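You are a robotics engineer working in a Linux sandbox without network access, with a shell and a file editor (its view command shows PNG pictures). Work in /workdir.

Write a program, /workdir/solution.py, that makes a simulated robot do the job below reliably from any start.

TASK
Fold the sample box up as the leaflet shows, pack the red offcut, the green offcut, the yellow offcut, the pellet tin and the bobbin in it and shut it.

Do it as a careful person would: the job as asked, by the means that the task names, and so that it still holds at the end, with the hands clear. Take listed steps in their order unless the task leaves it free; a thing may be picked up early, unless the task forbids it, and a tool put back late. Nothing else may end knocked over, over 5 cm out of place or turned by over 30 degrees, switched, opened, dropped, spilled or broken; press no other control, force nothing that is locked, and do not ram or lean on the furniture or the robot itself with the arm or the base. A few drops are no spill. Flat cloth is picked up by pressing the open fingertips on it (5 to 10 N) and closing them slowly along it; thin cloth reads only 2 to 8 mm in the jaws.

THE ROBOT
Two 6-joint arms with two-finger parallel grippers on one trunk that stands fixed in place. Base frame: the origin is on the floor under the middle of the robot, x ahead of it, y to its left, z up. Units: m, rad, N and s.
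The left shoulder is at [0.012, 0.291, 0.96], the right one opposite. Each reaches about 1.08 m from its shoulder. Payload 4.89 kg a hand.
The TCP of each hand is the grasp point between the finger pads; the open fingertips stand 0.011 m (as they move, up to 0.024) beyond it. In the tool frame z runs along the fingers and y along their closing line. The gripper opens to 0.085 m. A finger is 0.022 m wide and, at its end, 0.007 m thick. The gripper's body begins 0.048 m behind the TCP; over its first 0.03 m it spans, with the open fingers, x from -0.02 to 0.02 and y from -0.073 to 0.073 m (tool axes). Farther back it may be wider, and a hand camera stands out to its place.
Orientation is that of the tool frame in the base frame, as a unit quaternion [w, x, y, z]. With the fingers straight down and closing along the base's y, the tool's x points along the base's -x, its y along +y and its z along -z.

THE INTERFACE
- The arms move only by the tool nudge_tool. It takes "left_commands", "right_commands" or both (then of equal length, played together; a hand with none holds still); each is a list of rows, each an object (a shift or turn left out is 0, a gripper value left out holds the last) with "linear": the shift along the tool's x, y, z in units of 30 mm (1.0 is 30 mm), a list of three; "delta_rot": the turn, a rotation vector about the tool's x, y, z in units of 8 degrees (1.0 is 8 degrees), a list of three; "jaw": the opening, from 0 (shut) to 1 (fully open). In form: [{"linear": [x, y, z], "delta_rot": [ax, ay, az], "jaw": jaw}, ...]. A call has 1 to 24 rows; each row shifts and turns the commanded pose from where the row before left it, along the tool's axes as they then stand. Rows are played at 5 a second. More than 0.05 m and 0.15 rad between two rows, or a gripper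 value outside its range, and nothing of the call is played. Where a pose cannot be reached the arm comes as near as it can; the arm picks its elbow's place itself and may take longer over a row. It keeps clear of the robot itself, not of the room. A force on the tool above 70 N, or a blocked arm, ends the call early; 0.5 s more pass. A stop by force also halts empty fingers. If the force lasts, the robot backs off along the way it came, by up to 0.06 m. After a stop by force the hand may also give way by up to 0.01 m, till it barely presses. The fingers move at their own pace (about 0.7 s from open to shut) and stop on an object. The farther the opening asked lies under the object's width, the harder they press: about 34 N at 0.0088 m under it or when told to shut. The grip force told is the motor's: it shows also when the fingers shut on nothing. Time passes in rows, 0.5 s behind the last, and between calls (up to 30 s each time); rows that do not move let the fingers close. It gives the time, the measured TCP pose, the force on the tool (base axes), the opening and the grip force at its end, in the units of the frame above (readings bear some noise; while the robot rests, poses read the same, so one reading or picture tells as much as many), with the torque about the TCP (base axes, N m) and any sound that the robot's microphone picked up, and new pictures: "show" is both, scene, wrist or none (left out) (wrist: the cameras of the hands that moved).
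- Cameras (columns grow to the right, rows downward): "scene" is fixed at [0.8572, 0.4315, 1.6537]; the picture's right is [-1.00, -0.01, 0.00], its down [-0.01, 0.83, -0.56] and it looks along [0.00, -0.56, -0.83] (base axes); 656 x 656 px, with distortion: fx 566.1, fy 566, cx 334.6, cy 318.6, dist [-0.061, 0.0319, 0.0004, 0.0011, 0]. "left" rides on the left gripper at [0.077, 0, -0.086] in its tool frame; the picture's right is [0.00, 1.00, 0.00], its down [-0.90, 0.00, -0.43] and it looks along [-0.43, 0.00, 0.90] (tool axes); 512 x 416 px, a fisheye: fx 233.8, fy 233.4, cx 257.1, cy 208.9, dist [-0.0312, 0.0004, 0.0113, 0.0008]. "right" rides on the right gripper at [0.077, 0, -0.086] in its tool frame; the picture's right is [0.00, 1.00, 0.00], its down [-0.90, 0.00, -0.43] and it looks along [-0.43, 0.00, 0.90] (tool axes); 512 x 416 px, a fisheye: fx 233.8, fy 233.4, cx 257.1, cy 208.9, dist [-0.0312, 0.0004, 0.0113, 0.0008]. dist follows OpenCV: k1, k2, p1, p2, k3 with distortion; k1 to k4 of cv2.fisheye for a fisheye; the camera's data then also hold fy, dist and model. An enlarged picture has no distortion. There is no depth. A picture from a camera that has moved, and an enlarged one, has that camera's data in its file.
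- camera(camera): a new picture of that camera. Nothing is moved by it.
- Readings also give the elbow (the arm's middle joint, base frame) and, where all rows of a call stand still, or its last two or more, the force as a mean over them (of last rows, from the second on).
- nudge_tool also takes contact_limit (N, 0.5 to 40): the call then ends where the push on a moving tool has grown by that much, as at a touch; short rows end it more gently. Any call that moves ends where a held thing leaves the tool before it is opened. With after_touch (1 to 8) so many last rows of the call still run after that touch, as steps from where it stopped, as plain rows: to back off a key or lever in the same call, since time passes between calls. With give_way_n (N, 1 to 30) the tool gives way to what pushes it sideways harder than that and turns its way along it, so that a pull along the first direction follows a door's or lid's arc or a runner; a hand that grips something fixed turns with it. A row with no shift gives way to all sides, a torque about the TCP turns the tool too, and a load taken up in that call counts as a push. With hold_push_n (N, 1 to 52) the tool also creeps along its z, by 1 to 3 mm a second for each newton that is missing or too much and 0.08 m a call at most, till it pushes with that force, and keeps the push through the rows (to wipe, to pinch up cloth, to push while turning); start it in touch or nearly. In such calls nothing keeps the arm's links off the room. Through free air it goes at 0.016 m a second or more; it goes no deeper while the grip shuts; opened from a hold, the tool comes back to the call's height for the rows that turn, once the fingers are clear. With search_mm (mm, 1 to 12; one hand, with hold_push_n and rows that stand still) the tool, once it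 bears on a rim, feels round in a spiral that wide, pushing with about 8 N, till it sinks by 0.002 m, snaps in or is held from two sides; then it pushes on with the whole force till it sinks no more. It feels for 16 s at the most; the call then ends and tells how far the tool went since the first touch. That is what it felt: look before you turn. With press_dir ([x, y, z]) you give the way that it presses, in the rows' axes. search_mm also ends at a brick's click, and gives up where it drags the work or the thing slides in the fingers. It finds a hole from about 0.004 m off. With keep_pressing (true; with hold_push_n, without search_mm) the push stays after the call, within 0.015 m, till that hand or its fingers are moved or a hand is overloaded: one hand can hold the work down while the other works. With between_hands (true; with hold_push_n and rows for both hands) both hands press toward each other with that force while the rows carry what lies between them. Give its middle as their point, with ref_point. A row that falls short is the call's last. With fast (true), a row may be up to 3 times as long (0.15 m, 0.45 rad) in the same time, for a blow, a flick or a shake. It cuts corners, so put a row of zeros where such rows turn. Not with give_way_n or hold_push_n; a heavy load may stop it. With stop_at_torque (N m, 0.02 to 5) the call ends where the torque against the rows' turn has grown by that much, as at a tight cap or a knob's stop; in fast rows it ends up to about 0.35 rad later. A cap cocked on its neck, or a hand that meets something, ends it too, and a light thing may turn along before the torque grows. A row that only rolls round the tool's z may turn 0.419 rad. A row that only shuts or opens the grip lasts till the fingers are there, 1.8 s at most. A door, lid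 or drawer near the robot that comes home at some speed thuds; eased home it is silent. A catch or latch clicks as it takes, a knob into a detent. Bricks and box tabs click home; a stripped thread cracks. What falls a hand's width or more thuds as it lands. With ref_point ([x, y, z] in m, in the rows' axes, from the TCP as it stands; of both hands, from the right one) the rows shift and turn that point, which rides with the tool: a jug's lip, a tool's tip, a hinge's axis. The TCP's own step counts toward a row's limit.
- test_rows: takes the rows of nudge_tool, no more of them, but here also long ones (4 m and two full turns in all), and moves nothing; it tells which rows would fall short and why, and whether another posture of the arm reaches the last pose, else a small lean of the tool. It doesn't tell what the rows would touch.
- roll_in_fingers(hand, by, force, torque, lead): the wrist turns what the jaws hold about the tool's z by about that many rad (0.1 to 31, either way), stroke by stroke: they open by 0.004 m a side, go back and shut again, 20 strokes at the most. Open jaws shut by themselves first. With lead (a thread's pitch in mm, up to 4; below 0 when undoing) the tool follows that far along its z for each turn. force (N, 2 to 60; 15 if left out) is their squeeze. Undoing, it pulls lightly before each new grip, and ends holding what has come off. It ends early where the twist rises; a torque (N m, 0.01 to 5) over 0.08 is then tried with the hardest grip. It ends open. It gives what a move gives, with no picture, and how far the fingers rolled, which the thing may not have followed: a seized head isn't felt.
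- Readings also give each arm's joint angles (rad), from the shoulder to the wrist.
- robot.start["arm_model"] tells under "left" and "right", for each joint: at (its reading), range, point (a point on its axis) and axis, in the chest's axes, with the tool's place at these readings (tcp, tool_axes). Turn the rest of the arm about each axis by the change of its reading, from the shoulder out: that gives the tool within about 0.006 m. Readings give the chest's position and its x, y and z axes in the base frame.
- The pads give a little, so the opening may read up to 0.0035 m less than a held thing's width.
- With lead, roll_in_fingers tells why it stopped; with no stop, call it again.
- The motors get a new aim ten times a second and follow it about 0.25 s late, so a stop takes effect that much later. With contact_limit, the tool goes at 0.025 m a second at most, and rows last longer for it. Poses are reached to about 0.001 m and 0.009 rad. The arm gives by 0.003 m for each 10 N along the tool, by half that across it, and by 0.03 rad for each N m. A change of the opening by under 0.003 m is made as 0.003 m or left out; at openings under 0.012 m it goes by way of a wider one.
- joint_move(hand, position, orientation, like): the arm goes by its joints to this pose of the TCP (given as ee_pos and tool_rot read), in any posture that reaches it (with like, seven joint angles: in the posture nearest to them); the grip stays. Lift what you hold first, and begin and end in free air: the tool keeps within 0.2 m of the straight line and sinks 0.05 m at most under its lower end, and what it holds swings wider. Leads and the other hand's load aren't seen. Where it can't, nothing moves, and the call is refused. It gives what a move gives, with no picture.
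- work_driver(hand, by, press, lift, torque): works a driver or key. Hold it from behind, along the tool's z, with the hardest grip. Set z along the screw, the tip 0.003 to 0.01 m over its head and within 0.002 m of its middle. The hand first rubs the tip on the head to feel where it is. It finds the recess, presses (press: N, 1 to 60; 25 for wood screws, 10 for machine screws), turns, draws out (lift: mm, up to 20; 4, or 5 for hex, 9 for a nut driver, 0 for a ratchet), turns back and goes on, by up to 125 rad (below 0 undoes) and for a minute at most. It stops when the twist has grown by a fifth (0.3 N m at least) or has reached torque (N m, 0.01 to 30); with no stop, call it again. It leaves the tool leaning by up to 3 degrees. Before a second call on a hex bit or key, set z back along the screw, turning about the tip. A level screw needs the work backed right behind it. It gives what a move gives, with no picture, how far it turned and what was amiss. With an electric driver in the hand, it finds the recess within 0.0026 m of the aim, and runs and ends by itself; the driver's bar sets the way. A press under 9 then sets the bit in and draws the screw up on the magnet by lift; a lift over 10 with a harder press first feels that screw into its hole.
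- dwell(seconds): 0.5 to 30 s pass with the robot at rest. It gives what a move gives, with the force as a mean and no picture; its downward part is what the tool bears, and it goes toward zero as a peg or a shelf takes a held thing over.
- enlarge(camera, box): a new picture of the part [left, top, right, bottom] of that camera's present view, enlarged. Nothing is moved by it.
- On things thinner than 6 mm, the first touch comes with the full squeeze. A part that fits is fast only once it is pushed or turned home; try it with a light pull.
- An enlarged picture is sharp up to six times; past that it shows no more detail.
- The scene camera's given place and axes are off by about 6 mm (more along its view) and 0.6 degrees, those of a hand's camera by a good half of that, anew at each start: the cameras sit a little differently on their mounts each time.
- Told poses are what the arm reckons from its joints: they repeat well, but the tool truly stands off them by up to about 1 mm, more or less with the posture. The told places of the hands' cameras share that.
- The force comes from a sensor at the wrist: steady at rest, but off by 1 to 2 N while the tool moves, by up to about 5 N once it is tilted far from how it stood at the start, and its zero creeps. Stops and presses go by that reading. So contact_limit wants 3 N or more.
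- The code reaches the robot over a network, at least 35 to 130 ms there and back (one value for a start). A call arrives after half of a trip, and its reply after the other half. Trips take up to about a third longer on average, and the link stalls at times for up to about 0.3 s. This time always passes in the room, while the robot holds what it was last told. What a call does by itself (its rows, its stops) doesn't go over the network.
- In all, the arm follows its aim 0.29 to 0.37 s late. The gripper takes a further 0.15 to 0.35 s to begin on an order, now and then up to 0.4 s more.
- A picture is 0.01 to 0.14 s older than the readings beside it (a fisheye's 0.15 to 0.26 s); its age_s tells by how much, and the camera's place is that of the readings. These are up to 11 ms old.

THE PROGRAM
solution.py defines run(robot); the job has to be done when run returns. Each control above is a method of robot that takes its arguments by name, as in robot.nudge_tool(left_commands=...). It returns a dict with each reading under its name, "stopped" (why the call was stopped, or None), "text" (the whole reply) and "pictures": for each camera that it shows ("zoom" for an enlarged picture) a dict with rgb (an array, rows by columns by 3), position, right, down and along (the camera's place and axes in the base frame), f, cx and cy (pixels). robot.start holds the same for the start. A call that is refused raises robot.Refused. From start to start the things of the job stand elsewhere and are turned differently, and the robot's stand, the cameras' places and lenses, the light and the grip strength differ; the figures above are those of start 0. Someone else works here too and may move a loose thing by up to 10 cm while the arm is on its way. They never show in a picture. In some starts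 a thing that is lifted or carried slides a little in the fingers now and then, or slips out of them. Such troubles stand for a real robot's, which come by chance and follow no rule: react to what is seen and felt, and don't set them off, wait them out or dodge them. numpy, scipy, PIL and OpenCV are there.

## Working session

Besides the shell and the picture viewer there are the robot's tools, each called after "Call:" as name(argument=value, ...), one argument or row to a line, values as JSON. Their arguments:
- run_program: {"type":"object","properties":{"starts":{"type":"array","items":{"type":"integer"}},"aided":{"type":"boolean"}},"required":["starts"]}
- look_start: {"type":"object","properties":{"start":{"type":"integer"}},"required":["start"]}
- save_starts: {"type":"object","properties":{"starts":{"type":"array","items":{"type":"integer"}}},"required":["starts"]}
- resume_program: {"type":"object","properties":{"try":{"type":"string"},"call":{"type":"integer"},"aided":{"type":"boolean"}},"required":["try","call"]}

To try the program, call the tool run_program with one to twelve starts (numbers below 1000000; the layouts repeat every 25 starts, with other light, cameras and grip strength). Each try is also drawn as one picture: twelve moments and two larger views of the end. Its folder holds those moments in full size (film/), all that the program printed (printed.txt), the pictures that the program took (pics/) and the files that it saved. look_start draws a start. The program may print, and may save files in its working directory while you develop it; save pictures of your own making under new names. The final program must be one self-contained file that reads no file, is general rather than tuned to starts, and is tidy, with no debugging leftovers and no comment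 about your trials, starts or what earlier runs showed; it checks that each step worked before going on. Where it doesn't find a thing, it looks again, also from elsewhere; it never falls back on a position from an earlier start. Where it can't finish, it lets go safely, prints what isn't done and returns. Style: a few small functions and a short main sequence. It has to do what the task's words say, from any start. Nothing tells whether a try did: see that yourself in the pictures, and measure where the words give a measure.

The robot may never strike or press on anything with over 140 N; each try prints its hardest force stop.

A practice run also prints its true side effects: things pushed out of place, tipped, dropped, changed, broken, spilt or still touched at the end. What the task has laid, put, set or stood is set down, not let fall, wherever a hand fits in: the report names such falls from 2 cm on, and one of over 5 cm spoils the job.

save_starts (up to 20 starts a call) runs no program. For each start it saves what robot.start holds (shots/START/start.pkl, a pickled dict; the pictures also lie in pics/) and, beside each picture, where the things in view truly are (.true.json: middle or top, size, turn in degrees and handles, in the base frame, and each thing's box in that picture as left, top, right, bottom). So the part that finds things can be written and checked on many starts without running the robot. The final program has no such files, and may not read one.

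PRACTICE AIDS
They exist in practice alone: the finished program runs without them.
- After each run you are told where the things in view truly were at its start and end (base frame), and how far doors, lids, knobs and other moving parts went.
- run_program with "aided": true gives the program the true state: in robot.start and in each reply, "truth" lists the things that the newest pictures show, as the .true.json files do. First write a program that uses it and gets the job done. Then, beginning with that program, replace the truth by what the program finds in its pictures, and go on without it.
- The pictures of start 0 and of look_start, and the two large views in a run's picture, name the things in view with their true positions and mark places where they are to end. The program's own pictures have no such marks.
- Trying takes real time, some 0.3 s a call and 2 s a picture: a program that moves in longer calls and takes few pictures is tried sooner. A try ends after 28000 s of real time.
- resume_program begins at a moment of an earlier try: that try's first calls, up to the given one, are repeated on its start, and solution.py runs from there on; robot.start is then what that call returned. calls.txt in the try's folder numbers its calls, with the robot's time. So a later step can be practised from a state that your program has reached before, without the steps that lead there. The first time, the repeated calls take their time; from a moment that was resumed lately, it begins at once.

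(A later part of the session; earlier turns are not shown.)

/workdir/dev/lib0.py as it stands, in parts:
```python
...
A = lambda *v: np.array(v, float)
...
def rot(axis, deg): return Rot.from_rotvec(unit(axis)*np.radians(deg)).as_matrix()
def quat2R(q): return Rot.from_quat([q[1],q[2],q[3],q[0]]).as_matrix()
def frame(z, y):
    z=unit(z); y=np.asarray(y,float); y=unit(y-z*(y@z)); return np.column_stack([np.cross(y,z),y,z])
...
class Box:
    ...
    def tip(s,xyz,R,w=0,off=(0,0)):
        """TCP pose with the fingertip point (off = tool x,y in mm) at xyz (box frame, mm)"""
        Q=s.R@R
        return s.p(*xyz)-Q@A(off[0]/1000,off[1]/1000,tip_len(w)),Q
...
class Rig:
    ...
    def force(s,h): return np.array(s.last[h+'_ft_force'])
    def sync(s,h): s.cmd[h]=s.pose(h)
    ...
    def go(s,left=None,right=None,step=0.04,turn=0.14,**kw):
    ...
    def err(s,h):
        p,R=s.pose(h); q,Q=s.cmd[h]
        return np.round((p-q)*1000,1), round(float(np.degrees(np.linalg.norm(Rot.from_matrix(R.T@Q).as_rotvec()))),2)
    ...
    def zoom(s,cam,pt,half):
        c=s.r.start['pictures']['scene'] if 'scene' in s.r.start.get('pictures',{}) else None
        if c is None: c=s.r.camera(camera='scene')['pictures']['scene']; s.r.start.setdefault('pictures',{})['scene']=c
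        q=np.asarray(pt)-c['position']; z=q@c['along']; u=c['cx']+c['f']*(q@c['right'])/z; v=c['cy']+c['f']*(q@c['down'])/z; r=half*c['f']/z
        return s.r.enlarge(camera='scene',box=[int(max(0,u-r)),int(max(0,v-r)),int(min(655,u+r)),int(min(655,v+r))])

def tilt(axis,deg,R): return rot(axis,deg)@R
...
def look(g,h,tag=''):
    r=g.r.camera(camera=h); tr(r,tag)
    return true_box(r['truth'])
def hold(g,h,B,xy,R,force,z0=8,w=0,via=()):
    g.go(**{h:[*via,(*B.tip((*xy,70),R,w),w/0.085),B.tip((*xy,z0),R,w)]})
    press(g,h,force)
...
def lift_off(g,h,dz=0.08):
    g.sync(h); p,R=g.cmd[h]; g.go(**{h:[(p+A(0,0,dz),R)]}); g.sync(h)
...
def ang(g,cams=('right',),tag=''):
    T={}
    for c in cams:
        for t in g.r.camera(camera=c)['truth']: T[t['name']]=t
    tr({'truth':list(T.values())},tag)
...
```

Call:
resume_program(
  try="045_start6",
  call=166,
  aided=true,
)

```text
start 6: the program ran to its end; ended at 303 s after 20 calls; force stops 1, the hardest at 70 N; side effects: lot box roll is still touched; picture: runs/046_start6/film.png
truly, at the start (base frame, m): sample box middle [0.72, -0.067, 0.741], turned 6.0 degrees; red offcut middle [0.86, -0.315, 0.752], turned 91.0 degrees; sample box inside top [0.72, -0.065, 0.743], turned 6.0 degrees; green offcut middle [0.988, -0.199, 0.752], turned -66.0 degrees; yellow offcut middle [0.872, -0.437, 0.752], turned -87.0 degrees; pellet tin middle [1.072, -0.335, 0.755], turned 130.0 degrees; bobbin middle [0.903, 0.484, 0.755], turned 98.0 degrees; sample box left lid wing middle [0.591, 0.13, 0.741], turned to 0.0 degrees (shut 90.0, open 0.0); sample box left back ear middle [0.593, 0.025, 0.741], turned to 0.0 degrees (shut 90.0, open 0.0); sample box lid middle [0.697, 0.139, 0.741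], turned to 0.0 degrees (shut 90.0, open 0.0); sample box back wall middle [0.708, 0.039, 0.741], turned to -0.0 degrees (shut 90.0, open 0.0); sample box inner wall middle [0.738, -0.227, 0.741], turned to -0.0 degrees (shut 90.0, open 0.0); sample box left side middle [0.605, -0.08, 0.741], turned to 0.0 degrees (shut 90.0, open 0.0); sample box lid flap middle [0.686, 0.235, 0.741], turned to 0.0 degrees (shut 90.0, open 0.0); sample box left front ear middle [0.617, -0.187, 0.741], turned to -0.0 degrees (shut 90.0, open 0.0); sample box wall top middle [0.735, -0.2, 0.741], turned to -0.0 degrees (shut 90.0, open 0.0)
truly, at the end (base frame, m): sample box middle [0.729, -0.066, 0.742], turned 4.0 degrees; red offcut middle [0.86, -0.315, 0.752], turned 91.0 degrees; sample box inside top [0.729, -0.065, 0.743], turned 4.0 degrees; green offcut middle [0.988, -0.199, 0.752], turned -66.0 degrees; yellow offcut middle [0.872, -0.437, 0.752], turned -87.0 degrees; pellet tin middle [1.072, -0.335, 0.755], turned 130.0 degrees; bobbin middle [0.903, 0.484, 0.755], turned 98.0 degrees; sample box inner wall middle [0.734, -0.141, 0.766], turned to 84.4 degrees (shut 90.0, open 0.0); sample box wall top middle [0.735, -0.145, 0.79], turned to 94.8 degrees (shut 90.0, open 0.0); sample box front wall middle [0.735, -0.148, 0.766], turned to 89.7 degrees (shut 90.0, open 0.0); sample box left front ear middle [0.672, -0.149, 0.766], turned to 89.6 degrees (shut 90.0, open 0.0); sample box right side middle [0.82, -0.06, 0.766], turned to 89.8 degrees (shut 90.0, open 0.0); sample box left side middle [0.638, -0.073, 0.766], turned to 89.8 degrees (shut 90.0, open 0.0); sample box right back ear middle [0.788, 0.023, 0.766], turned to 75.9 degrees (shut 90.0, open 0.0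); sample box left back ear middle [0.658, 0.014, 0.766], turned to 75.7 degrees (shut 90.0, open 0.0); sample box back wall middle [0.722, 0.04, 0.742], turned to -0.6 degrees (shut 90.0, open 0.0)
truly, parts that move: sample box left lid wing turns from 90 (shut) to 0 (open) degrees: 0 at the start, 0 to 172 on the way, 98.4 at the end; sample box left back ear turns from 90 (shut) to 0 (open) degrees: 0 at the start, 0 to 75.7 on the way, 75.7 at the end; sample box lid turns from 90 (shut) to 0 (open) degrees: 0 at the start, 0 to 3.9 on the way, 3.9 at the end; sample box back wall turns from 90 (shut) to 0 (open) degrees: -0 at the start, -0.6 to -0 on the way, -0.6 at the end; sample box inner wall turns from 90 (shut) to 0 (open) degrees: -0 at the start, -0 to 84.9 on the way, 84.4 at the end; sample box left side turns from 90 (shut) to 0 (open) degrees: 0 at the start, 0 to 90.5 on the way, 89.8 at the end; sample box lid flap turns from 90 (shut) to 0 (open) degrees: 0 at the start, 0 to 172 on the way, 99 at the end; sample box left front ear turns from 90 (shut) to 0 (open) degrees: -0 at the start, -0 to 89.6 on the way, 89.6 at the end
    box[0.728, -0.066, 0.742] y4.0 t0 lbe=76 lf=99 llw=98 ls=90 rbe=76 rlw=19 rs=90
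[4.3 1.3 2.2] [-23.6  18.1]
   mid box[0.728, -0.066, 0.742] y4.0 t0 lbe=76 lf=99 llw=98 ls=90 rbe=76 rlw=145 rs=90
[0.9 1.6 5.2] [-28.2   6.3]
   flat box[0.728, -0.066, 0.742] y4.0 t0 lbe=76 lf=99 llw=98 ls=90 rbe=76 rlw=172 rs=90
   rest box[0.728, -0.066, 0.742] y4.0 t0 lbe=76 lf=99 llw=98 ls=90 rbe=76 rlw=98 rs=90
OFF right (array([ -2.7,   1.7, -21.5]), 1.16) 
STOP stopped in row 4 (right hand): the force on the tool passed its limit at 70 N (the readings are from after the stop); the commanded pose is now the measured one
[ 0.3 -0.5  0. ]
   30 box[0.729, -0.066, 0.742] y4.0 t0 fw=90 iw=84 lf=99 lfe=90 lid=4 llw=98 ls=90 rs=90 wt=95
[ 0.8 -0.1  0.4]
   90 box[0.729, -0.066, 0.742] y4.0 t0 fw=90 iw=84 lbe=76 lfe=90 ls=90 rbe=76 rs=90 wt=95
```

```bash
cd /workdir; tail -21 runs/046_start6/calls.txt | head -12; cat >> dev/lib0.py <<'EOF'
def lid_pose(B,bw,lid):
    """rotation and origin of the lid (box frame), lid coordinates: y from the lid hinge, z out of its inner face"""
    return rot((1,0,0),bw+lid), A(0,81.5,1.5)+rot((1,0,0),bw)@A(0,49,0)
def wing_grip(B,bw,lid,up=0,w=0,pre=45):
    Q,o=lid_pose(B,bw,lid); R=rot((0,1,0),6)@tilt((1,0,0),-pre,frame((0,0,-1),(1,0,0)))
    p=A(-86.8+3.5,95,17)-R[:,2]*up
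    return (*B.tip(o+Q@p,Q@R,0.003),w/85)
EOF
cat > dev/e14.py <<'EOF'
def run(robot):
    g=Rig(robot); h='left'; g.jaw['right']=0
    B=look(g,h)
    lift_off(g,'right',0.1); RH=tilt((1,0,0),25,frame((0,0,-1),(-1,0,0)))
    g.go(right=[B.tip((0,-20,130),RH)])
    hold(g,'right',B,(0,-25),RH,20)
    g.go(left=[wing_grip(B,0,0,90,30),wing_grip(B,0,0,45,30)]); g.go(left=[wing_grip(B,0,0,0,30)],step=0.015); f0=g.force(h)
    def rep(t): print(t,np.round(B.R.T@(g.force(h)-f0),1),g.last['left_grip_width'],np.round(g.last['left_wrist_torque'],2)); ang(g,(h,'right'))
    g.go(left=[wing_grip(B,0,0,0,0)]*4); rep('grip')
    g.go(left=[wing_grip(B,a,0) for a in range(5,46,5)]); rep(45)
    g.go(left=[wing_grip(B,a,0) for a in range(50,91,5)]+[wing_grip(B,90,0)]*10); rep(90); g.zoom('scene',B.p(0,50,60),0.25)
    g.go(left=[wing_grip(B,a,0) for a in range(85,49,-5)]); rep(50)
    g.go(left=[wing_grip(B,50,0,0,30)]*4+[wing_grip(B,50,0,60,30)],step=0.02); rep('rest')
EOF
cat dev/lib0.py dev/e14.py > solution.py
```

```text
166 268.8 s camera
167 269.0 s camera
168 273.3 s nudge_tool
169 276.4 s nudge_tool
170 276.5 s camera
171 281.1 s nudge_tool
172 281.2 s camera
173 284.1 s nudge_tool
174 284.2 s camera
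175 285.6 s nudge_tool
176 287.7 s nudge_tool
177 289.4 s nudge_tool
```

Call:
resume_program(
  try="046_start6",
  call=174,
  aided=true,
)

```text
start 6: the program ran to its end; ended at 312 s after 24 calls; force stops 0; side effects: lot box is still touched; picture: runs/047_start6/film.png
truly, at the start (base frame, m): sample box middle [0.72, -0.067, 0.741], turned 6.0 degrees; red offcut middle [0.86, -0.315, 0.752], turned 91.0 degrees; sample box inside top [0.72, -0.065, 0.743], turned 6.0 degrees; green offcut middle [0.988, -0.199, 0.752], turned -66.0 degrees; yellow offcut middle [0.872, -0.437, 0.752], turned -87.0 degrees; pellet tin middle [1.072, -0.335, 0.755], turned 130.0 degrees; bobbin middle [0.903, 0.484, 0.755], turned 98.0 degrees; sample box left lid wing middle [0.591, 0.13, 0.741], turned to 0.0 degrees (shut 90.0, open 0.0); sample box left back ear middle [0.593, 0.025, 0.741], turned to 0.0 degrees (shut 90.0, open 0.0); sample box lid middle [0.697, 0.139, 0.741], turned to 0.0 degrees (shut 90.0, open 0.0); sample box back wall middle [0.708, 0.039, 0.741], turned to -0.0 degrees (shut 90.0, open 0.0); sample box inner wall middle [0.738, -0.227, 0.741], turned to -0.0 degrees (shut 90.0, open 0.0); sample box left side middle [0.605, -0.08, 0.741], turned to 0.0 degrees (shut 90.0, open 0.0); sample box lid flap middle [0.686, 0.235, 0.741], turned to 0.0 degrees (shut 90.0, open 0.0); sample box left front ear middle [0.617, -0.187, 0.741], turned to -0.0 degrees (shut 90.0, open 0.0); sample box wall top middle [0.735, -0.2, 0.741], turned to -0.0 degrees (shut 90.0, open 0.0)
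truly, at the end (base frame, m): sample box middle [0.73, -0.067, 0.741], turned 4.0 degrees; red offcut middle [0.86, -0.315, 0.752], turned 91.0 degrees; sample box inside top [0.729, -0.065, 0.743], turned 4.0 degrees; green offcut middle [0.988, -0.199, 0.752], turned -66.0 degrees; yellow offcut middle [0.872, -0.437, 0.752], turned -87.0 degrees; pellet tin middle [1.072, -0.335, 0.755], turned 130.0 degrees; bobbin middle [0.903, 0.484, 0.755], turned 98.0 degrees; sample box inner wall middle [0.735, -0.141, 0.767], turned to 92.5 degrees (shut 90.0, open 0.0); sample box front wall middle [0.736, -0.148, 0.766], turned to 89.4 degrees (shut 90.0, open 0.0); sample box wall top middle [0.735, -0.145, 0.791], turned to 86.6 degrees (shut 90.0, open 0.0); sample box left side middle [0.638, -0.073, 0.766], turned to 88.9 degrees (shut 90.0, open 0.0); sample box right side middle [0.821, -0.06, 0.766], turned to 88.9 degrees (shut 90.0, open 0.0); sample box left back ear middle [0.659, 0.012, 0.766], turned to 79.0 degrees (shut 90.0, open 0.0); sample box right back ear middle [0.788, 0.022, 0.766], turned to 78.7 degrees (shut 90.0, open 0.0); sample box back wall middle [0.722, 0.039, 0.743], turned to 3.2 degrees (shut 90.0, open 0.0); sample box left lid wing middle [0.63, 0.118, 0.799], turned to 95.3 degrees (shut 90.0, open 0.0)
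truly, parts that move: sample box left lid wing turns from 90 (shut) to 0 (open) degrees: 0 at the start, 0 to 98.4 on the way, 95.3 at the end; sample box left back ear turns from 90 (shut) to 0 (open) degrees: 0 at the start, 0 to 79.8 on the way, 79 at the end; sample box lid turns from 90 (shut) to 0 (open) degrees: 0 at the start, 0 to 69.4 on the way, 25.7 at the end; sample box back wall turns from 90 (shut) to 0 (open) degrees: -0 at the start, -0.2 to 18.4 on the way, 3.2 at the end; sample box inner wall turns from 90 (shut) to 0 (open) degrees: -0 at the start, -0 to 92.5 on the way, 92.5 at the end; sample box left side turns from 90 (shut) to 0 (open) degrees: 0 at the start, 0 to 90.4 on the way, 88.9 at the end; sample box lid flap turns from 90 (shut) to 0 (open) degrees: 0 at the start, 0 to 98.6 on the way, 90.2 at the end; sample box left front ear turns from 90 (shut) to 0 (open) degrees: -0 at the start, -0 to -0 on the way, -0 at the end
    box[0.728, -0.066, 0.742] y4.0 t0 lbe=76 lf=99 llw=98 ls=90 rbe=76 rlw=98 rs=90
OFF right (array([ -2.7,   1.2, -21. ]), 1.1) 
grip [-1.1  0.1  0.8] 0.0029 [ 0.07  0.17 -0.12]
    box[0.729, -0.066, 0.741] y4.0 t0 fw=90 iw=84 lbe=76 lf=99 llw=96 ls=90 rbe=76 rs=90 wt=95
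45 [-3.3  4.9 -4.6] 0.0032 [ 0.55 -0.07  0.03]
    box[0.729, -0.067, 0.748] y4.0 t5 fw=89 iw=89 lbe=77 lf=99 lid=30 llw=96 ls=89 rbe=77 rs=89 wt=90
90 [-7.9  9.  -2.3] 0.0036 [ 0.57 -0.04 -0.3 ]
    box[0.731, -0.071, 0.757] y6.0 t11 fw=89 iw=92 lbe=80 lf=92 lid=69 llw=95 ls=89 rbe=80 rs=89 wt=87
50 [ 0.1 -6.4 -6. ] 0.0029 [-0.43 -0.22  0.07]
    box[0.73, -0.066, 0.747] y4.0 t4 bw=18 fw=89 iw=92 lbe=79 lf=90 lid=34 llw=95 ls=89 rs=89 wt=87
rest [-1.9 -0.4 -1.5] 0.03 [0.05 0.   0.01]
    box[0.73, -0.067, 0.741] y4.0 t0 bw=3 fw=89 iw=92 lbe=79 llw=95 ls=89 rbe=79 rs=89 wt=87
```

```bash
cd /workdir; ls runs/030_start6; cat >> dev/lib0.py <<'EOF'
def ear_pose(B,sx,sy,xi,y,w,z=33):
    """inner pad at |X|=xi, middle of the finger at |Y|=y"""
    R=frame((0,0,-1),np.cross(A(0,0,-1),A(0,sy,0)))
    return (*B.tip((sx*(xi+w/2),sy*y,z),R,w/1000),w/85)
EOF
cat > dev/e14.py <<'EOF'
def run(robot):
    g=Rig(robot); h='left'; g.jaw['right']=0
    B=look(g,h)
    lift_off(g,'right',0.1); RH=tilt((1,0,0),25,frame((0,0,-1),(-1,0,0)))
    g.go(right=[B.tip((0,-20,130),RH)])
    hold(g,'right',B,(0,-25),RH,20)
    def rep(t): print(t,np.round(B.R.T@(g.force(h)-f0),1),g.last['left_grip_width'],np.round(g.last['left_wrist_torque'],2)); ang(g,(h,'right'))
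    for sx in (1,-1):
        E=lambda *a,**k: ear_pose(B,sx,1,*a,**k)
        g.go(left=[E(52,108,55,z=85),E(52,108,55)]); f0=g.force(h)
        g.go(left=[E(52,70,55),E(56,55,45),E(65,45,30),E(76,42,18),E(86,42,7)]+[E(89,42,0)]*10,step=0.008); rep('ear')
        g.go(left=[E(55,42,50)]*3+[E(55,42,50,z=85)],step=0.02); rep('rest')
    g.go(left=[wing_grip(B,0,0,90,30),wing_grip(B,0,0,45,30)]); g.go(left=[wing_grip(B,0,0,0,30)],step=0.015); f0=g.force(h)
    g.go(left=[wing_grip(B,0,0,0,0)]*4); rep('grip')
    g.go(left=[wing_grip(B,a,0) for a in range(5,46,5)]); rep(45)
    g.go(left=[wing_grip(B,a,0) for a in range(50,91,5)]+[wing_grip(B,90,0)]*10); rep(90); g.zoom('scene',B.p(0,50,60),0.25)
    g.go(left=[wing_grip(B,a,0) for a in range(85,49,-5)]); rep(50)
    g.go(left=[wing_grip(B,50,0,0,30)]*4+[wing_grip(B,50,0,60,30)],step=0.02); rep('rest')
EOF
cat dev/lib0.py dev/e14.py > solution.py
```

```text
calls.txt
film
film.png
pics
printed.txt
solution.py
```

Call:
resume_program(
  try="046_start6",
  call=174,
  aided=true,
)

```text
start 6: the program ran to its end; ended at 331 s after 38 calls; force stops 0; side effects: lot box is still touched; picture: runs/048_start6/film.png
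truly, at the start (base frame, m): sample box middle [0.72, -0.067, 0.741], turned 6.0 degrees; red offcut middle [0.86, -0.315, 0.752], turned 91.0 degrees; sample box inside top [0.72, -0.065, 0.743], turned 6.0 degrees; green offcut middle [0.988, -0.199, 0.752], turned -66.0 degrees; yellow offcut middle [0.872, -0.437, 0.752], turned -87.0 degrees; pellet tin middle [1.072, -0.335, 0.755], turned 130.0 degrees; bobbin middle [0.903, 0.484, 0.755], turned 98.0 degrees; sample box left lid wing middle [0.591, 0.13, 0.741], turned to 0.0 degrees (shut 90.0, open 0.0); sample box left back ear middle [0.593, 0.025, 0.741], turned to 0.0 degrees (shut 90.0, open 0.0); sample box lid middle [0.697, 0.139, 0.741], turned to 0.0 degrees (shut 90.0, open 0.0); sample box back wall middle [0.708, 0.039, 0.741], turned to -0.0 degrees (shut 90.0, open 0.0); sample box inner wall middle [0.738, -0.227, 0.741], turned to -0.0 degrees (shut 90.0, open 0.0); sample box left side middle [0.605, -0.08, 0.741], turned to 0.0 degrees (shut 90.0, open 0.0); sample box lid flap middle [0.686, 0.235, 0.741], turned to 0.0 degrees (shut 90.0, open 0.0); sample box left front ear middle [0.617, -0.187, 0.741], turned to -0.0 degrees (shut 90.0, open 0.0); sample box wall top middle [0.735, -0.2, 0.741], turned to -0.0 degrees (shut 90.0, open 0.0)
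truly, at the end (base frame, m): sample box middle [0.73, -0.066, 0.741], turned 4.0 degrees; red offcut middle [0.86, -0.315, 0.752], turned 91.0 degrees; sample box inside top [0.73, -0.065, 0.743], turned 4.0 degrees; green offcut middle [0.988, -0.199, 0.752], turned -66.0 degrees; yellow offcut middle [0.872, -0.437, 0.752], turned -87.0 degrees; pellet tin middle [1.072, -0.335, 0.755], turned 130.0 degrees; bobbin middle [0.903, 0.484, 0.755], turned 98.0 degrees; sample box inner wall middle [0.735, -0.141, 0.766], turned to 84.8 degrees (shut 90.0, open 0.0); sample box front wall middle [0.736, -0.148, 0.766], turned to 89.5 degrees (shut 90.0, open 0.0); sample box wall top middle [0.736, -0.145, 0.79], turned to 94.4 degrees (shut 90.0, open 0.0); sample box left side middle [0.639, -0.073, 0.766], turned to 91.2 degrees (shut 90.0, open 0.0); sample box right side middle [0.821, -0.06, 0.766], turned to 90.6 degrees (shut 90.0, open 0.0); sample box left lid wing middle [0.632, 0.104, 0.83], turned to 96.0 degrees (shut 90.0, open 0.0); sample box left back ear middle [0.661, 0.003, 0.765], turned to 97.3 degrees (shut 90.0, open 0.0); sample box right back ear middle [0.788, 0.013, 0.766], turned to 97.4 degrees (shut 90.0, open 0.0); sample box lid flap middle [0.713, 0.167, 0.871], turned to 98.6 degrees (shut 90.0, open 0.0)
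truly, parts that move: sample box left lid wing turns from 90 (shut) to 0 (open) degrees: 0 at the start, 0 to 98.4 on the way, 96 at the end; sample box left back ear turns from 90 (shut) to 0 (open) degrees: 0 at the start, 0 to 172.1 on the way, 97.3 at the end; sample box lid turns from 90 (shut) to 0 (open) degrees: 0 at the start, -0.1 to 4.4 on the way, -0.1 at the end; sample box back wall turns from 90 (shut) to 0 (open) degrees: -0 at the start, -0.2 to 85.8 on the way, 34.9 at the end; sample box inner wall turns from 90 (shut) to 0 (open) degrees: -0 at the start, -0 to 84.8 on the way, 84.8 at the end; sample box left side turns from 90 (shut) to 0 (open) degrees: 0 at the start, 0 to 91.3 on the way, 91.2 at the end; sample box lid flap turns from 90 (shut) to 0 (open) degrees: 0 at the start, 0 to 98.6 on the way, 98.6 at the end; sample box left front ear turns from 90 (shut) to 0 (open) degrees: -0 at the start, -0 to 89.6 on the way, 89.6 at the end
    box[0.728, -0.066, 0.742] y4.0 t0 lbe=76 lf=99 llw=98 ls=90 rbe=76 rlw=98 rs=90
OFF right (array([ -2.1,   1.8, -20.3]), 1.31) 
ear [1.4 4.6 0.7] 0.0092 [-0.08 -0.15 -0.39]
    box[0.729, -0.067, 0.741] y3.0 t0 fw=90 iw=84 lbe=76 ls=90 rbe=172 rfe=90 rs=91 wt=95
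rest [ 1.  -0.3 -1. ] 0.0504 [0.06 0.07 0.  ]
    box[0.729, -0.067, 0.741] y3.0 t0 fw=90 iw=85 lbe=76 ls=90 rbe=97 rfe=90 rs=91 wt=95
ear [5.8 2.  0.4] 0.0092 [ 0.11 -0.15  0.25]
    box[0.729, -0.067, 0.741] y4.0 t0 fw=90 iw=85 lbe=172 lfe=90 ls=90 rbe=97 rs=91 wt=94
rest [ 0.6 -1.   0.1] 0.0497 [0.04 0.03 0.02]
    box[0.73, -0.068, 0.741] y4.0 t0 fw=90 iw=85 lbe=97 lfe=90 ls=91 rbe=97 rs=91 wt=94
grip [ 1.4 -0.6 -0.5] 0.0032 [-0.06  0.12 -0.11]
    box[0.73, -0.067, 0.741] y4.0 t0 fw=90 iw=85 lbe=97 lf=99 llw=96 ls=91 rbe=97 rs=91 wt=94
45 [-2.3  2.3 -3. ] 0.0029 [ 0.31  0.01 -0.02]
    box[0.73, -0.066, 0.741] y4.0 t0 fw=90 iw=85 lbe=97 lf=99 lid=4 llw=96 ls=91 rbe=97 rs=91 wt=94
90 [-2.5  2.   2.5] 0.0029 [ 0.12 -0.1  -0.16]
    box[0.73, -0.066, 0.741] y4.0 t0 bw=86 fw=90 iw=85 lbe=97 lf=99 lid=4 llw=96 ls=91 rs=91 wt=94
50 [-2.5 -0.3  0. ] 0.0032 [-0.01 -0.03  0.07]
    box[0.73, -0.066, 0.741] y4.0 t0 bw=47 fw=90 iw=85 lf=99 lid=3 llw=96 ls=91 rs=91 wt=94
rest [-2.  -0.7 -1.9] 0.03 [ 0.05 -0.02  0.  ]
    box[0.73, -0.066, 0.741] y4.0 t0 fw=90 iw=85 lbe=97 lf=99 llw=96 ls=91 rbe=97 rs=91 wt=94
```

```bash
cd /workdir; tail -2 runs/048_start6/calls.txt; cat >> dev/lib0.py <<'EOF'
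def lid_push(B,a,fwd=0,dz=0,r=135):
    bw,lid=min(a,90),max(a-90,0); Q,o=lid_pose(B,bw,lid); R=frame((0,0,-1),(1,0,0))
    c=o+Q@A(0,r,-1.5); e=o+Q@A(0,154.5,-1.5)
    y=max(c[1],e[1]) ; z=min(c[2],e[2]-15) if a<90 else c[2]
    return (*B.tip((0,y+11-fwd,z+dz),R),0)
EOF
cat > dev/e15.py <<'EOF'
def run(robot):
    g=Rig(robot); h='left'; g.jaw['right']=0
    B=look(g,h)
    def rep(t): print(t,np.round(B.R.T@(g.force(h)-f0),1),g.err(h)[0]); ang(g,(h,'right'))
    R=frame((0,0,-1),(1,0,0))
    g.go(left=[(*B.tip((-60,300,220),R),0),B.tip((0,300,110),R),lid_push(B,28)]); f0=g.force(h)
    g.go(left=[lid_push(B,a) for a in range(32,91,4)],step=0.02); rep(90)
    g.go(left=[lid_push(B,a,fwd=3) for a in range(94,111,4)],step=0.02); rep(110)
    lift_off(g,'right',0.07); RH=g.cmd['right'][1]
    g.go(right=[B.tip((0,-140,80),B.R.T@RH),B.tip((0,-105,10),B.R.T@RH)]); g.go(right=[B.tip((0,-95,10),B.R.T@RH)]); rep('R')
    for seg in ((114,141),(144,161),(163,171),(173,178),(179,182)):
        g.go(left=[lid_push(B,a,fwd=4) for a in range(*seg,2)],step=0.02); rep(seg)
    for dz in (-5,-10): g.go(left=[lid_push(B,180,fwd=4,dz=dz)]*3,step=0.003); rep(dz)
    g.go(left=[lid_push(B,180,fwd=4,dz=60)],step=0.008); rep('rest'); g.zoom('scene',B.p(0,0,30),0.2)
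EOF
cat dev/lib0.py dev/e15.py > solution.py
```

```text
211 330.9 s camera
212 331.0 s camera
```

Call:
resume_program(
  try="048_start6",
  call=212,
  aided=true,
)

```text
start 6: the program ran to its end; ended at 364 s after 39 calls; force stops 4, the hardest at 80 N; side effects: lot box lid is still touched; picture: runs/049_start6/film.png
truly, at the start (base frame, m): sample box middle [0.72, -0.067, 0.741], turned 6.0 degrees; red offcut middle [0.86, -0.315, 0.752], turned 91.0 degrees; sample box inside top [0.72, -0.065, 0.743], turned 6.0 degrees; green offcut middle [0.988, -0.199, 0.752], turned -66.0 degrees; yellow offcut middle [0.872, -0.437, 0.752], turned -87.0 degrees; pellet tin middle [1.072, -0.335, 0.755], turned 130.0 degrees; bobbin middle [0.903, 0.484, 0.755], turned 98.0 degrees; sample box left lid wing middle [0.591, 0.13, 0.741], turned to 0.0 degrees (shut 90.0, open 0.0); sample box left back ear middle [0.593, 0.025, 0.741], turned to 0.0 degrees (shut 90.0, open 0.0); sample box lid middle [0.697, 0.139, 0.741], turned to 0.0 degrees (shut 90.0, open 0.0); sample box back wall middle [0.708, 0.039, 0.741], turned to -0.0 degrees (shut 90.0, open 0.0); sample box inner wall middle [0.738, -0.227, 0.741], turned to -0.0 degrees (shut 90.0, open 0.0); sample box left side middle [0.605, -0.08, 0.741], turned to 0.0 degrees (shut 90.0, open 0.0); sample box lid flap middle [0.686, 0.235, 0.741], turned to 0.0 degrees (shut 90.0, open 0.0); sample box left front ear middle [0.617, -0.187, 0.741], turned to -0.0 degrees (shut 90.0, open 0.0); sample box wall top middle [0.735, -0.2, 0.741], turned to -0.0 degrees (shut 90.0, open 0.0)
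truly, at the end (base frame, m): sample box middle [0.748, -0.275, 0.783], turned 5.0 degrees; red offcut middle [0.86, -0.315, 0.752], turned 91.0 degrees; sample box inside top [0.748, -0.273, 0.784], turned 5.0 degrees; green offcut middle [0.988, -0.199, 0.752], turned -66.0 degrees; yellow offcut middle [0.872, -0.437, 0.752], turned -87.0 degrees; pellet tin middle [1.072, -0.335, 0.755], turned 130.0 degrees; bobbin middle [0.903, 0.484, 0.755], turned 98.0 degrees; sample box back wall middle [0.739, -0.181, 0.741], turned to 30.9 degrees (shut 90.0, open 0.0); sample box lid flap middle [0.736, -0.145, 0.892], turned to 98.5 degrees (shut 90.0, open 0.0); sample box lid middle [0.735, -0.141, 0.817], turned to 78.2 degrees (shut 90.0, open 0.0); sample box left back ear middle [0.677, -0.204, 0.765], turned to 96.3 degrees (shut 90.0, open 0.0); sample box right back ear middle [0.804, -0.192, 0.766], turned to 96.4 degrees (shut 90.0, open 0.0); sample box left lid wing middle [0.652, -0.166, 0.823], turned to 96.0 degrees (shut 90.0, open 0.0); sample box right lid wing middle [0.821, -0.15, 0.823], turned to 98.2 degrees (shut 90.0, open 0.0); sample box left side middle [0.656, -0.271, 0.804], turned to 91.2 degrees (shut 90.0, open 0.0); sample box right side middle [0.838, -0.254, 0.805], turned to 90.6 degrees (shut 90.0, open 0.0)
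truly, parts that move: sample box left lid wing turns from 90 (shut) to 0 (open) degrees: 0 at the start, 0 to 98.4 on the way, 96 at the end; sample box left back ear turns from 90 (shut) to 0 (open) degrees: 0 at the start, 0 to 172.1 on the way, 96.3 at the end; sample box lid turns from 90 (shut) to 0 (open) degrees: 0 at the start, -0.1 to 78.4 on the way, 78.2 at the end; sample box back wall turns from 90 (shut) to 0 (open) degrees: -0 at the start, -0.2 to 90.8 on the way, 30.9 at the end; sample box inner wall turns from 90 (shut) to 0 (open) degrees: -0 at the start, -0 to 84.8 on the way, 84.8 at the end; sample box left side turns from 90 (shut) to 0 (open) degrees: 0 at the start, 0 to 91.3 on the way, 91.2 at the end; sample box lid flap turns from 90 (shut) to 0 (open) degrees: 0 at the start, 0 to 98.6 on the way, 98.5 at the end; sample box left front ear turns from 90 (shut) to 0 (open) degrees: -0 at the start, -0 to -0 on the way, -0 at the end
    box[0.73, -0.066, 0.741] y4.0 t0 bw=35 fw=90 iw=85 lbe=97 lf=99 llw=96 ls=91 rbe=97 rs=91 wt=94
90 [-0.5  0.5  0.5] [-0.1 -0.5  0.4]
    box[0.73, -0.066, 0.741] y4.0 t0 bw=83 fw=90 iw=85 lf=99 lid=7 llw=96 ls=91 rlw=98 rs=91 wt=94
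110 [-0.4  1.2  0.2] [-0.8 -0.5 -0.4]
    box[0.73, -0.066, 0.741] y4.0 t0 bw=91 fw=90 iw=85 lf=99 lid=20 llw=96 ls=91 rlw=98 rs=91 wt=94
OFF right (array([-1.4,  0.9, -9.4]), 0.49) 
R [ 0.1 -0.   0.2] [-0.3 -0.9 -0.7]
    box[0.741, -0.208, 0.741] y5.0 t0 bw=57 iw=85 lbe=97 lf=98 lid=8 ls=91 rbe=97 rs=91 wt=94
(114, 141) [-0.4  3.   7. ] [ 0.3 -0.5  3.9]
    box[0.743, -0.247, 0.741] y4.0 t0 bw=39 lbe=97 lf=98 lid=38 llw=96 ls=91 rbe=97 rlw=98 rs=91
OFF left (array([ 0.7, -0.2, 12.3]), 1.04) 
(144, 161) [-3.5  6.8 22.8] [ 0.7 -0.2 12.3]
    box[0.745, -0.273, 0.783] y4.0 t31 bw=30 lbe=96 lf=98 lid=76 llw=96 ls=91 rbe=97 rlw=98 rs=91
OFF left (array([ 0.9, -0.5, 33.5]), 2.65) 
(163, 171) [-12.3  13.8  59. ] [ 0.9 -0.5 33.5]
    box[0.745, -0.273, 0.783] y4.0 t31 bw=30 lbe=96 lf=98 lid=78 llw=96 ls=91 rbe=97 rlw=98 rs=91
STOP stopped in row 3 (left hand): the force on the tool passed its limit at 79 N (the readings are from after the stop); the commanded pose is now the measured one
(173, 178) [-0.7  1.7  5.6] [0. 0. 0.]
    box[0.746, -0.274, 0.783] y4.0 t30 bw=30 lbe=96 lf=98 lid=78 llw=96 ls=91 rbe=97 rlw=98 rs=91
STOP stopped in row 4 (left hand): the force on the tool passed its limit at 80 N (the readings are from after the stop); the commanded pose is now the measured one
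(179, 182) [-0.3  2.   5.1] [0. 0. 0.]
    box[0.747, -0.274, 0.783] y4.0 t31 bw=31 lbe=96 lf=98 lid=78 llw=96 ls=91 rbe=96 rlw=98 rs=91
STOP stopped in row 15 (left hand): the force on the tool passed its limit at 75 N (the readings are from after the stop); the commanded pose is now the measured one
-5 [1.1 1.6 5.4] [0. 0. 0.]
    box[0.748, -0.275, 0.783] y4.0 t31 bw=31 lbe=96 lf=98 lid=78 llw=96 ls=91 rbe=96 rlw=98 rs=91
STOP stopped in row 15 (left hand): the force on the tool passed its limit at 75 N (the readings are from after the stop); the commanded pose is now the measured one
-10 [0.5 1.2 4.4] [0. 0. 0.]
    box[0.749, -0.275, 0.783] y3.0 t31 bw=31 lbe=96 lf=98 lid=77 llw=96 ls=91 rbe=96 rlw=98 rs=91
rest [1.7 1.2 4.3] [0.6 0.2 0.5]
    box[0.748, -0.275, 0.783] y5.0 t31 bw=31 lbe=96 lf=98 lid=78 llw=96 ls=91 rbe=96 rlw=98 rs=91
```

```bash
cd /workdir; sed -n 212,224p runs/049_start6/calls.txt; cat > dev/e15.py <<'EOF'
def run(robot):
    g=Rig(robot); h='left'; g.jaw['right']=0
    B=look(g,'right'); f0=A(0,0,0)
    def rep(t):
        print(t,np.round(B.R.T@(g.force(h)-f0),1),g.err(h)[0]); ang(g,(h,'right'))
        if np.linalg.norm(g.force(h))>35: raise SystemExit
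    g.sync('right'); p,R=g.cmd['right']; g.go(right=[(p+A(0,0,0.03),R),(p+A(0,-0.02,0.095),R)],step=0.02); g.sync('right'); RH=B.R.T@R
    g.go(right=[B.tip((0,-130,85),RH),B.tip((0,-110,15),RH)]); g.go(right=[B.tip((0,-96,15),RH)]); rep('R')
    for seg in ((114,141),(144,161),(163,171),(173,178),(179,182)):
        g.go(left=[lid_push(B,a,fwd=4) for a in range(*seg,2)],step=0.02); rep(seg)
    for dz in (-5,-10): g.go(left=[lid_push(B,180,fwd=4,dz=dz)]*3,step=0.003); rep(dz)
    g.go(left=[lid_push(B,180,fwd=4,dz=60)],step=0.008); rep('rest'); g.zoom('scene',B.p(0,0,30),0.2)
EOF
cat dev/lib0.py dev/e15.py > solution.py
```

```text
212 331.0 s camera
213 331.1 s camera
214 333.6 s nudge_tool
215 337.4 s nudge_tool
216 337.5 s camera
217 337.6 s camera
218 339.4 s nudge_tool
219 339.5 s camera
220 339.6 s camera
221 340.9 s nudge_tool
222 342.6 s nudge_tool
223 343.6 s nudge_tool
224 343.7 s camera
```

Call:
resume_program(
  try="049_start6",
  call=220,
  aided=true,
)

```text
start 6: the program ran to its end; ended at 353 s after 15 calls; force stops 0; side effects: lot box lid is still touched; lot box flap is still touched; picture: runs/050_start6/film.png
truly, at the start (base frame, m): sample box middle [0.72, -0.067, 0.741], turned 6.0 degrees; red offcut middle [0.86, -0.315, 0.752], turned 91.0 degrees; sample box inside top [0.72, -0.065, 0.743], turned 6.0 degrees; green offcut middle [0.988, -0.199, 0.752], turned -66.0 degrees; yellow offcut middle [0.872, -0.437, 0.752], turned -87.0 degrees; pellet tin middle [1.072, -0.335, 0.755], turned 130.0 degrees; bobbin middle [0.903, 0.484, 0.755], turned 98.0 degrees; sample box left lid wing middle [0.591, 0.13, 0.741], turned to 0.0 degrees (shut 90.0, open 0.0); sample box left back ear middle [0.593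, 0.025, 0.741], turned to 0.0 degrees (shut 90.0, open 0.0); sample box lid middle [0.697, 0.139, 0.741], turned to 0.0 degrees (shut 90.0, open 0.0); sample box back wall middle [0.708, 0.039, 0.741], turned to -0.0 degrees (shut 90.0, open 0.0); sample box inner wall middle [0.738, -0.227, 0.741], turned to -0.0 degrees (shut 90.0, open 0.0); sample box left side middle [0.605, -0.08, 0.741], turned to 0.0 degrees (shut 90.0, open 0.0); sample box lid flap middle [0.686, 0.235, 0.741], turned to 0.0 degrees (shut 90.0, open 0.0); sample box left front ear middle [0.617, -0.187, 0.741], turned to -0.0 degrees (shut 90.0, open 0.0); sample box wall top middle [0.735, -0.2, 0.741], turned to -0.0 degrees (shut 90.0, open 0.0)
truly, at the end (base frame, m): sample box middle [0.746, -0.274, 0.785], turned 4.0 degrees; red offcut middle [0.86, -0.315, 0.752], turned 91.0 degrees; sample box inside top [0.746, -0.272, 0.786], turned 4.0 degrees; green offcut middle [0.988, -0.199, 0.752], turned -66.0 degrees; yellow offcut middle [0.872, -0.437, 0.752], turned -87.0 degrees; pellet tin middle [1.072, -0.335, 0.755], turned 130.0 degrees; bobbin middle [0.903, 0.484, 0.755], turned 98.0 degrees; sample box lid flap middle [0.736, -0.141, 0.892], turned to 98.5 degrees (shut 90.0, open 0.0); sample box back wall middle [0.739, -0.181, 0.741], turned to 32.2 degrees (shut 90.0, open 0.0); sample box lid middle [0.736, -0.139, 0.816], turned to 76.9 degrees (shut 90.0, open 0.0); sample box left back ear middle [0.677, -0.202, 0.765], turned to 96.5 degrees (shut 90.0, open 0.0); sample box right back ear middle [0.804, -0.193, 0.765], turned to 96.6 degrees (shut 90.0, open 0.0); sample box left lid wing middle [0.653, -0.162, 0.823], turned to 96.0 degrees (shut 90.0, open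 0.0); sample box right lid wing middle [0.822, -0.15, 0.823], turned to 98.2 degrees (shut 90.0, open 0.0); sample box left side middle [0.654, -0.267, 0.806], turned to 91.2 degrees (shut 90.0, open 0.0); sample box right side middle [0.836, -0.254, 0.806], turned to 90.6 degrees (shut 90.0, open 0.0)
truly, parts that move: sample box left lid wing turns from 90 (shut) to 0 (open) degrees: 0 at the start, 0 to 96 on the way, 96 at the end; sample box left back ear turns from 90 (shut) to 0 (open) degrees: 0 at the start, 0 to 97.3 on the way, 96.5 at the end; sample box lid turns from 90 (shut) to 0 (open) degrees: 0 at the start, -0.1 to 77 on the way, 76.9 at the end; sample box back wall turns from 90 (shut) to 0 (open) degrees: -0 at the start, -0 to 90.8 on the way, 32.2 at the end; sample box inner wall turns from 90 (shut) to 0 (open) degrees: -0 at the start, -0 to 84.8 on the way, 84.8 at the end; sample box left side turns from 90 (shut) to 0 (open) degrees: 0 at the start, 0 to 91.2 on the way, 91.2 at the end; sample box lid flap turns from 90 (shut) to 0 (open) degrees: 0 at the start, 0 to 98.6 on the way, 98.5 at the end; sample box left front ear turns from 90 (shut) to 0 (open) degrees: -0 at the start, -0 to -0 on the way, -0 at the end
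    box[0.73, -0.066, 0.741] y4.0 t0 bw=91 fw=90 iw=85 lf=99 lid=20 llw=96 ls=91 rs=91 wt=94
OFF right (array([-0.9,  0.6, -9.3]), 0.47) 
R [-0.4  0.5  0. ] [ 0.8 -0.1 -0.1]
    box[0.74, -0.205, 0.741] y4.0 t0 bw=58 iw=85 lbe=97 lf=98 lid=8 ls=91 rbe=97 rs=91 wt=94
(114, 141) [-0.3  3.8  8.1] [1.  0.1 3.9]
    box[0.744, -0.252, 0.741] y4.0 t0 bw=41 lbe=97 lf=98 lid=33 llw=96 ls=91 rbe=97 rlw=98 rs=91
OFF left (array([ 0.7,  0.3, 11.7]), 0.72) 
(144, 161) [-3.4  6.5 20.7] [ 0.7  0.3 11.7]
    box[0.746, -0.274, 0.785] y4.0 t32 bw=32 lbe=96 lf=98 lid=75 llw=96 ls=91 rbe=97 rlw=98 rs=91
OFF left (array([ 1. ,  0.7, 32.6]), 2.37) 
(163, 171) [-12.5  15.3  58.2] [ 1.   0.7 32.6]
    box[0.746, -0.274, 0.785] y4.0 t33 bw=32 lbe=96 lf=98 lid=77 llw=96 ls=91 rbe=97 rlw=98 rs=91
```

```bash
cd /workdir; cat > dev/ik.py <<'EOF'
class Arm:
    J=[0,1,3,4,5,6]
    def __init__(s,start,h):
        m=start['arm_model'][h]; Rc=np.array(start['chest axes']).T; pc=np.array(start['chest position'])
        s.q0=np.array(m['at'])[s.J]; s.rng=np.array(m['range'])[s.J]
        s.pt=np.array(m['point'])[s.J]@Rc.T+pc; s.ax=np.array(m['axis'])[s.J]@Rc.T
        s.p0=np.array(start[h+'_ee_pos']); s.R0=quat2R(start[h+'_tool_rot'])
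    def fk(s,q):
        R=np.eye(3); t=np.zeros(3); P=[]; W=[]
        for d,p,a in zip(q-s.q0,s.pt,s.ax):
            P.append(R@p+t); W.append(R@a); Q=cv2.Rodrigues(a*d)[0]; t=t+R@(p-Q@p); R=R@Q
        return R@s.p0+t,R@s.R0,np.array(P),np.array(W)
    def ik(s,p,R,q=None):
        q=(s.q0 if q is None else q).copy()
        for i in range(60):
            x,Q,P,W=s.fk(q); e=np.r_[p-x,0.3*cv2.Rodrigues(R@Q.T)[0].ravel()]
            if np.linalg.norm(e)<3e-4: return q
            J=np.vstack([np.cross(W,x-P).T,0.3*W.T]); d=J.T@np.linalg.solve(J@J.T+2e-4*np.eye(6),e)
            q=np.clip(q+d*min(1,0.4/abs(d).max()),s.rng[:,0],s.rng[:,1])
        return None
EOF
python - <<'EOF'
exec(open('dev/lib0.py').read()); exec(open('dev/ik.py').read())
import json,glob
for n in range(12):
    st=pickle.load(open(f'shots/{n}/start.pkl','rb'))
    if n==0:
        for h in ('left','right'):
            m=st['arm_model'][h]
            for k in m: print(h,k,np.round(np.array(m[k]),3).tolist())
    T={}
    for f in glob.glob(f'shots/{n}/pics/*.true.json')+glob.glob(f'shots/{n}/*.true.json'):
        j=json.load(open(f)); j=j if isinstance(j,list) else j.get('things',j)
        for t in j: T[t['name']]=t
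    a=Arm(st,'right')
    print(n,np.round(a.pt[0],3),[ (k.replace('sample ','')[:6],v['centre'][:2],v.get('yaw')) for k,v in T.items() if 'now' not in v and 'centre' in v and 'inside' not in k])
EOF
```

```text
left at [0.357, 0.231, 0.0, 1.605, 1.836, 1.571, 0.357]
left range [[-2.967, 2.967], [-1.658, 1.955], [0.0, 0.0], [0.035, 2.862], [-1.152, 4.765], [-2.967, 2.967], [-3.054, 3.054]]
left point [[0.06, 0.42, 0.0], [0.012, 0.291, 0.0], [0.012, 0.291, 0.0], [0.149, 0.38, 0.414], [0.503, 0.247, 0.311], [0.459, 0.128, 0.311], [0.552, 0.094, 0.211]]
left axis [[0.0, 0.0, -1.0], [0.349, 0.937, 0.0], [0.0, 0.0, 0.0], [0.349, 0.937, 0.0], [-0.349, -0.937, 0.0], [0.937, -0.349, 0.0], [-0.0, -0.0, 1.0]]Traceback (most recent call last):
    return bound(*args, **kwds)
numpy._core._exceptions._UFuncOutputCastingError: Cannot cast ufunc 'multiply' output from dtype('float64') to dtype('bool') with casting rule 'same_kind'

During handling of the above exception, another exception occurred:

Traceback (most recent call last):
  File "<stdin>", line 8, in <module>
numpy._core._exceptions._UFuncOutputCastingError: Cannot cast ufunc 'multiply' output from dtype('float64') to dtype('bool') with casting rule 'same_kind'
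```

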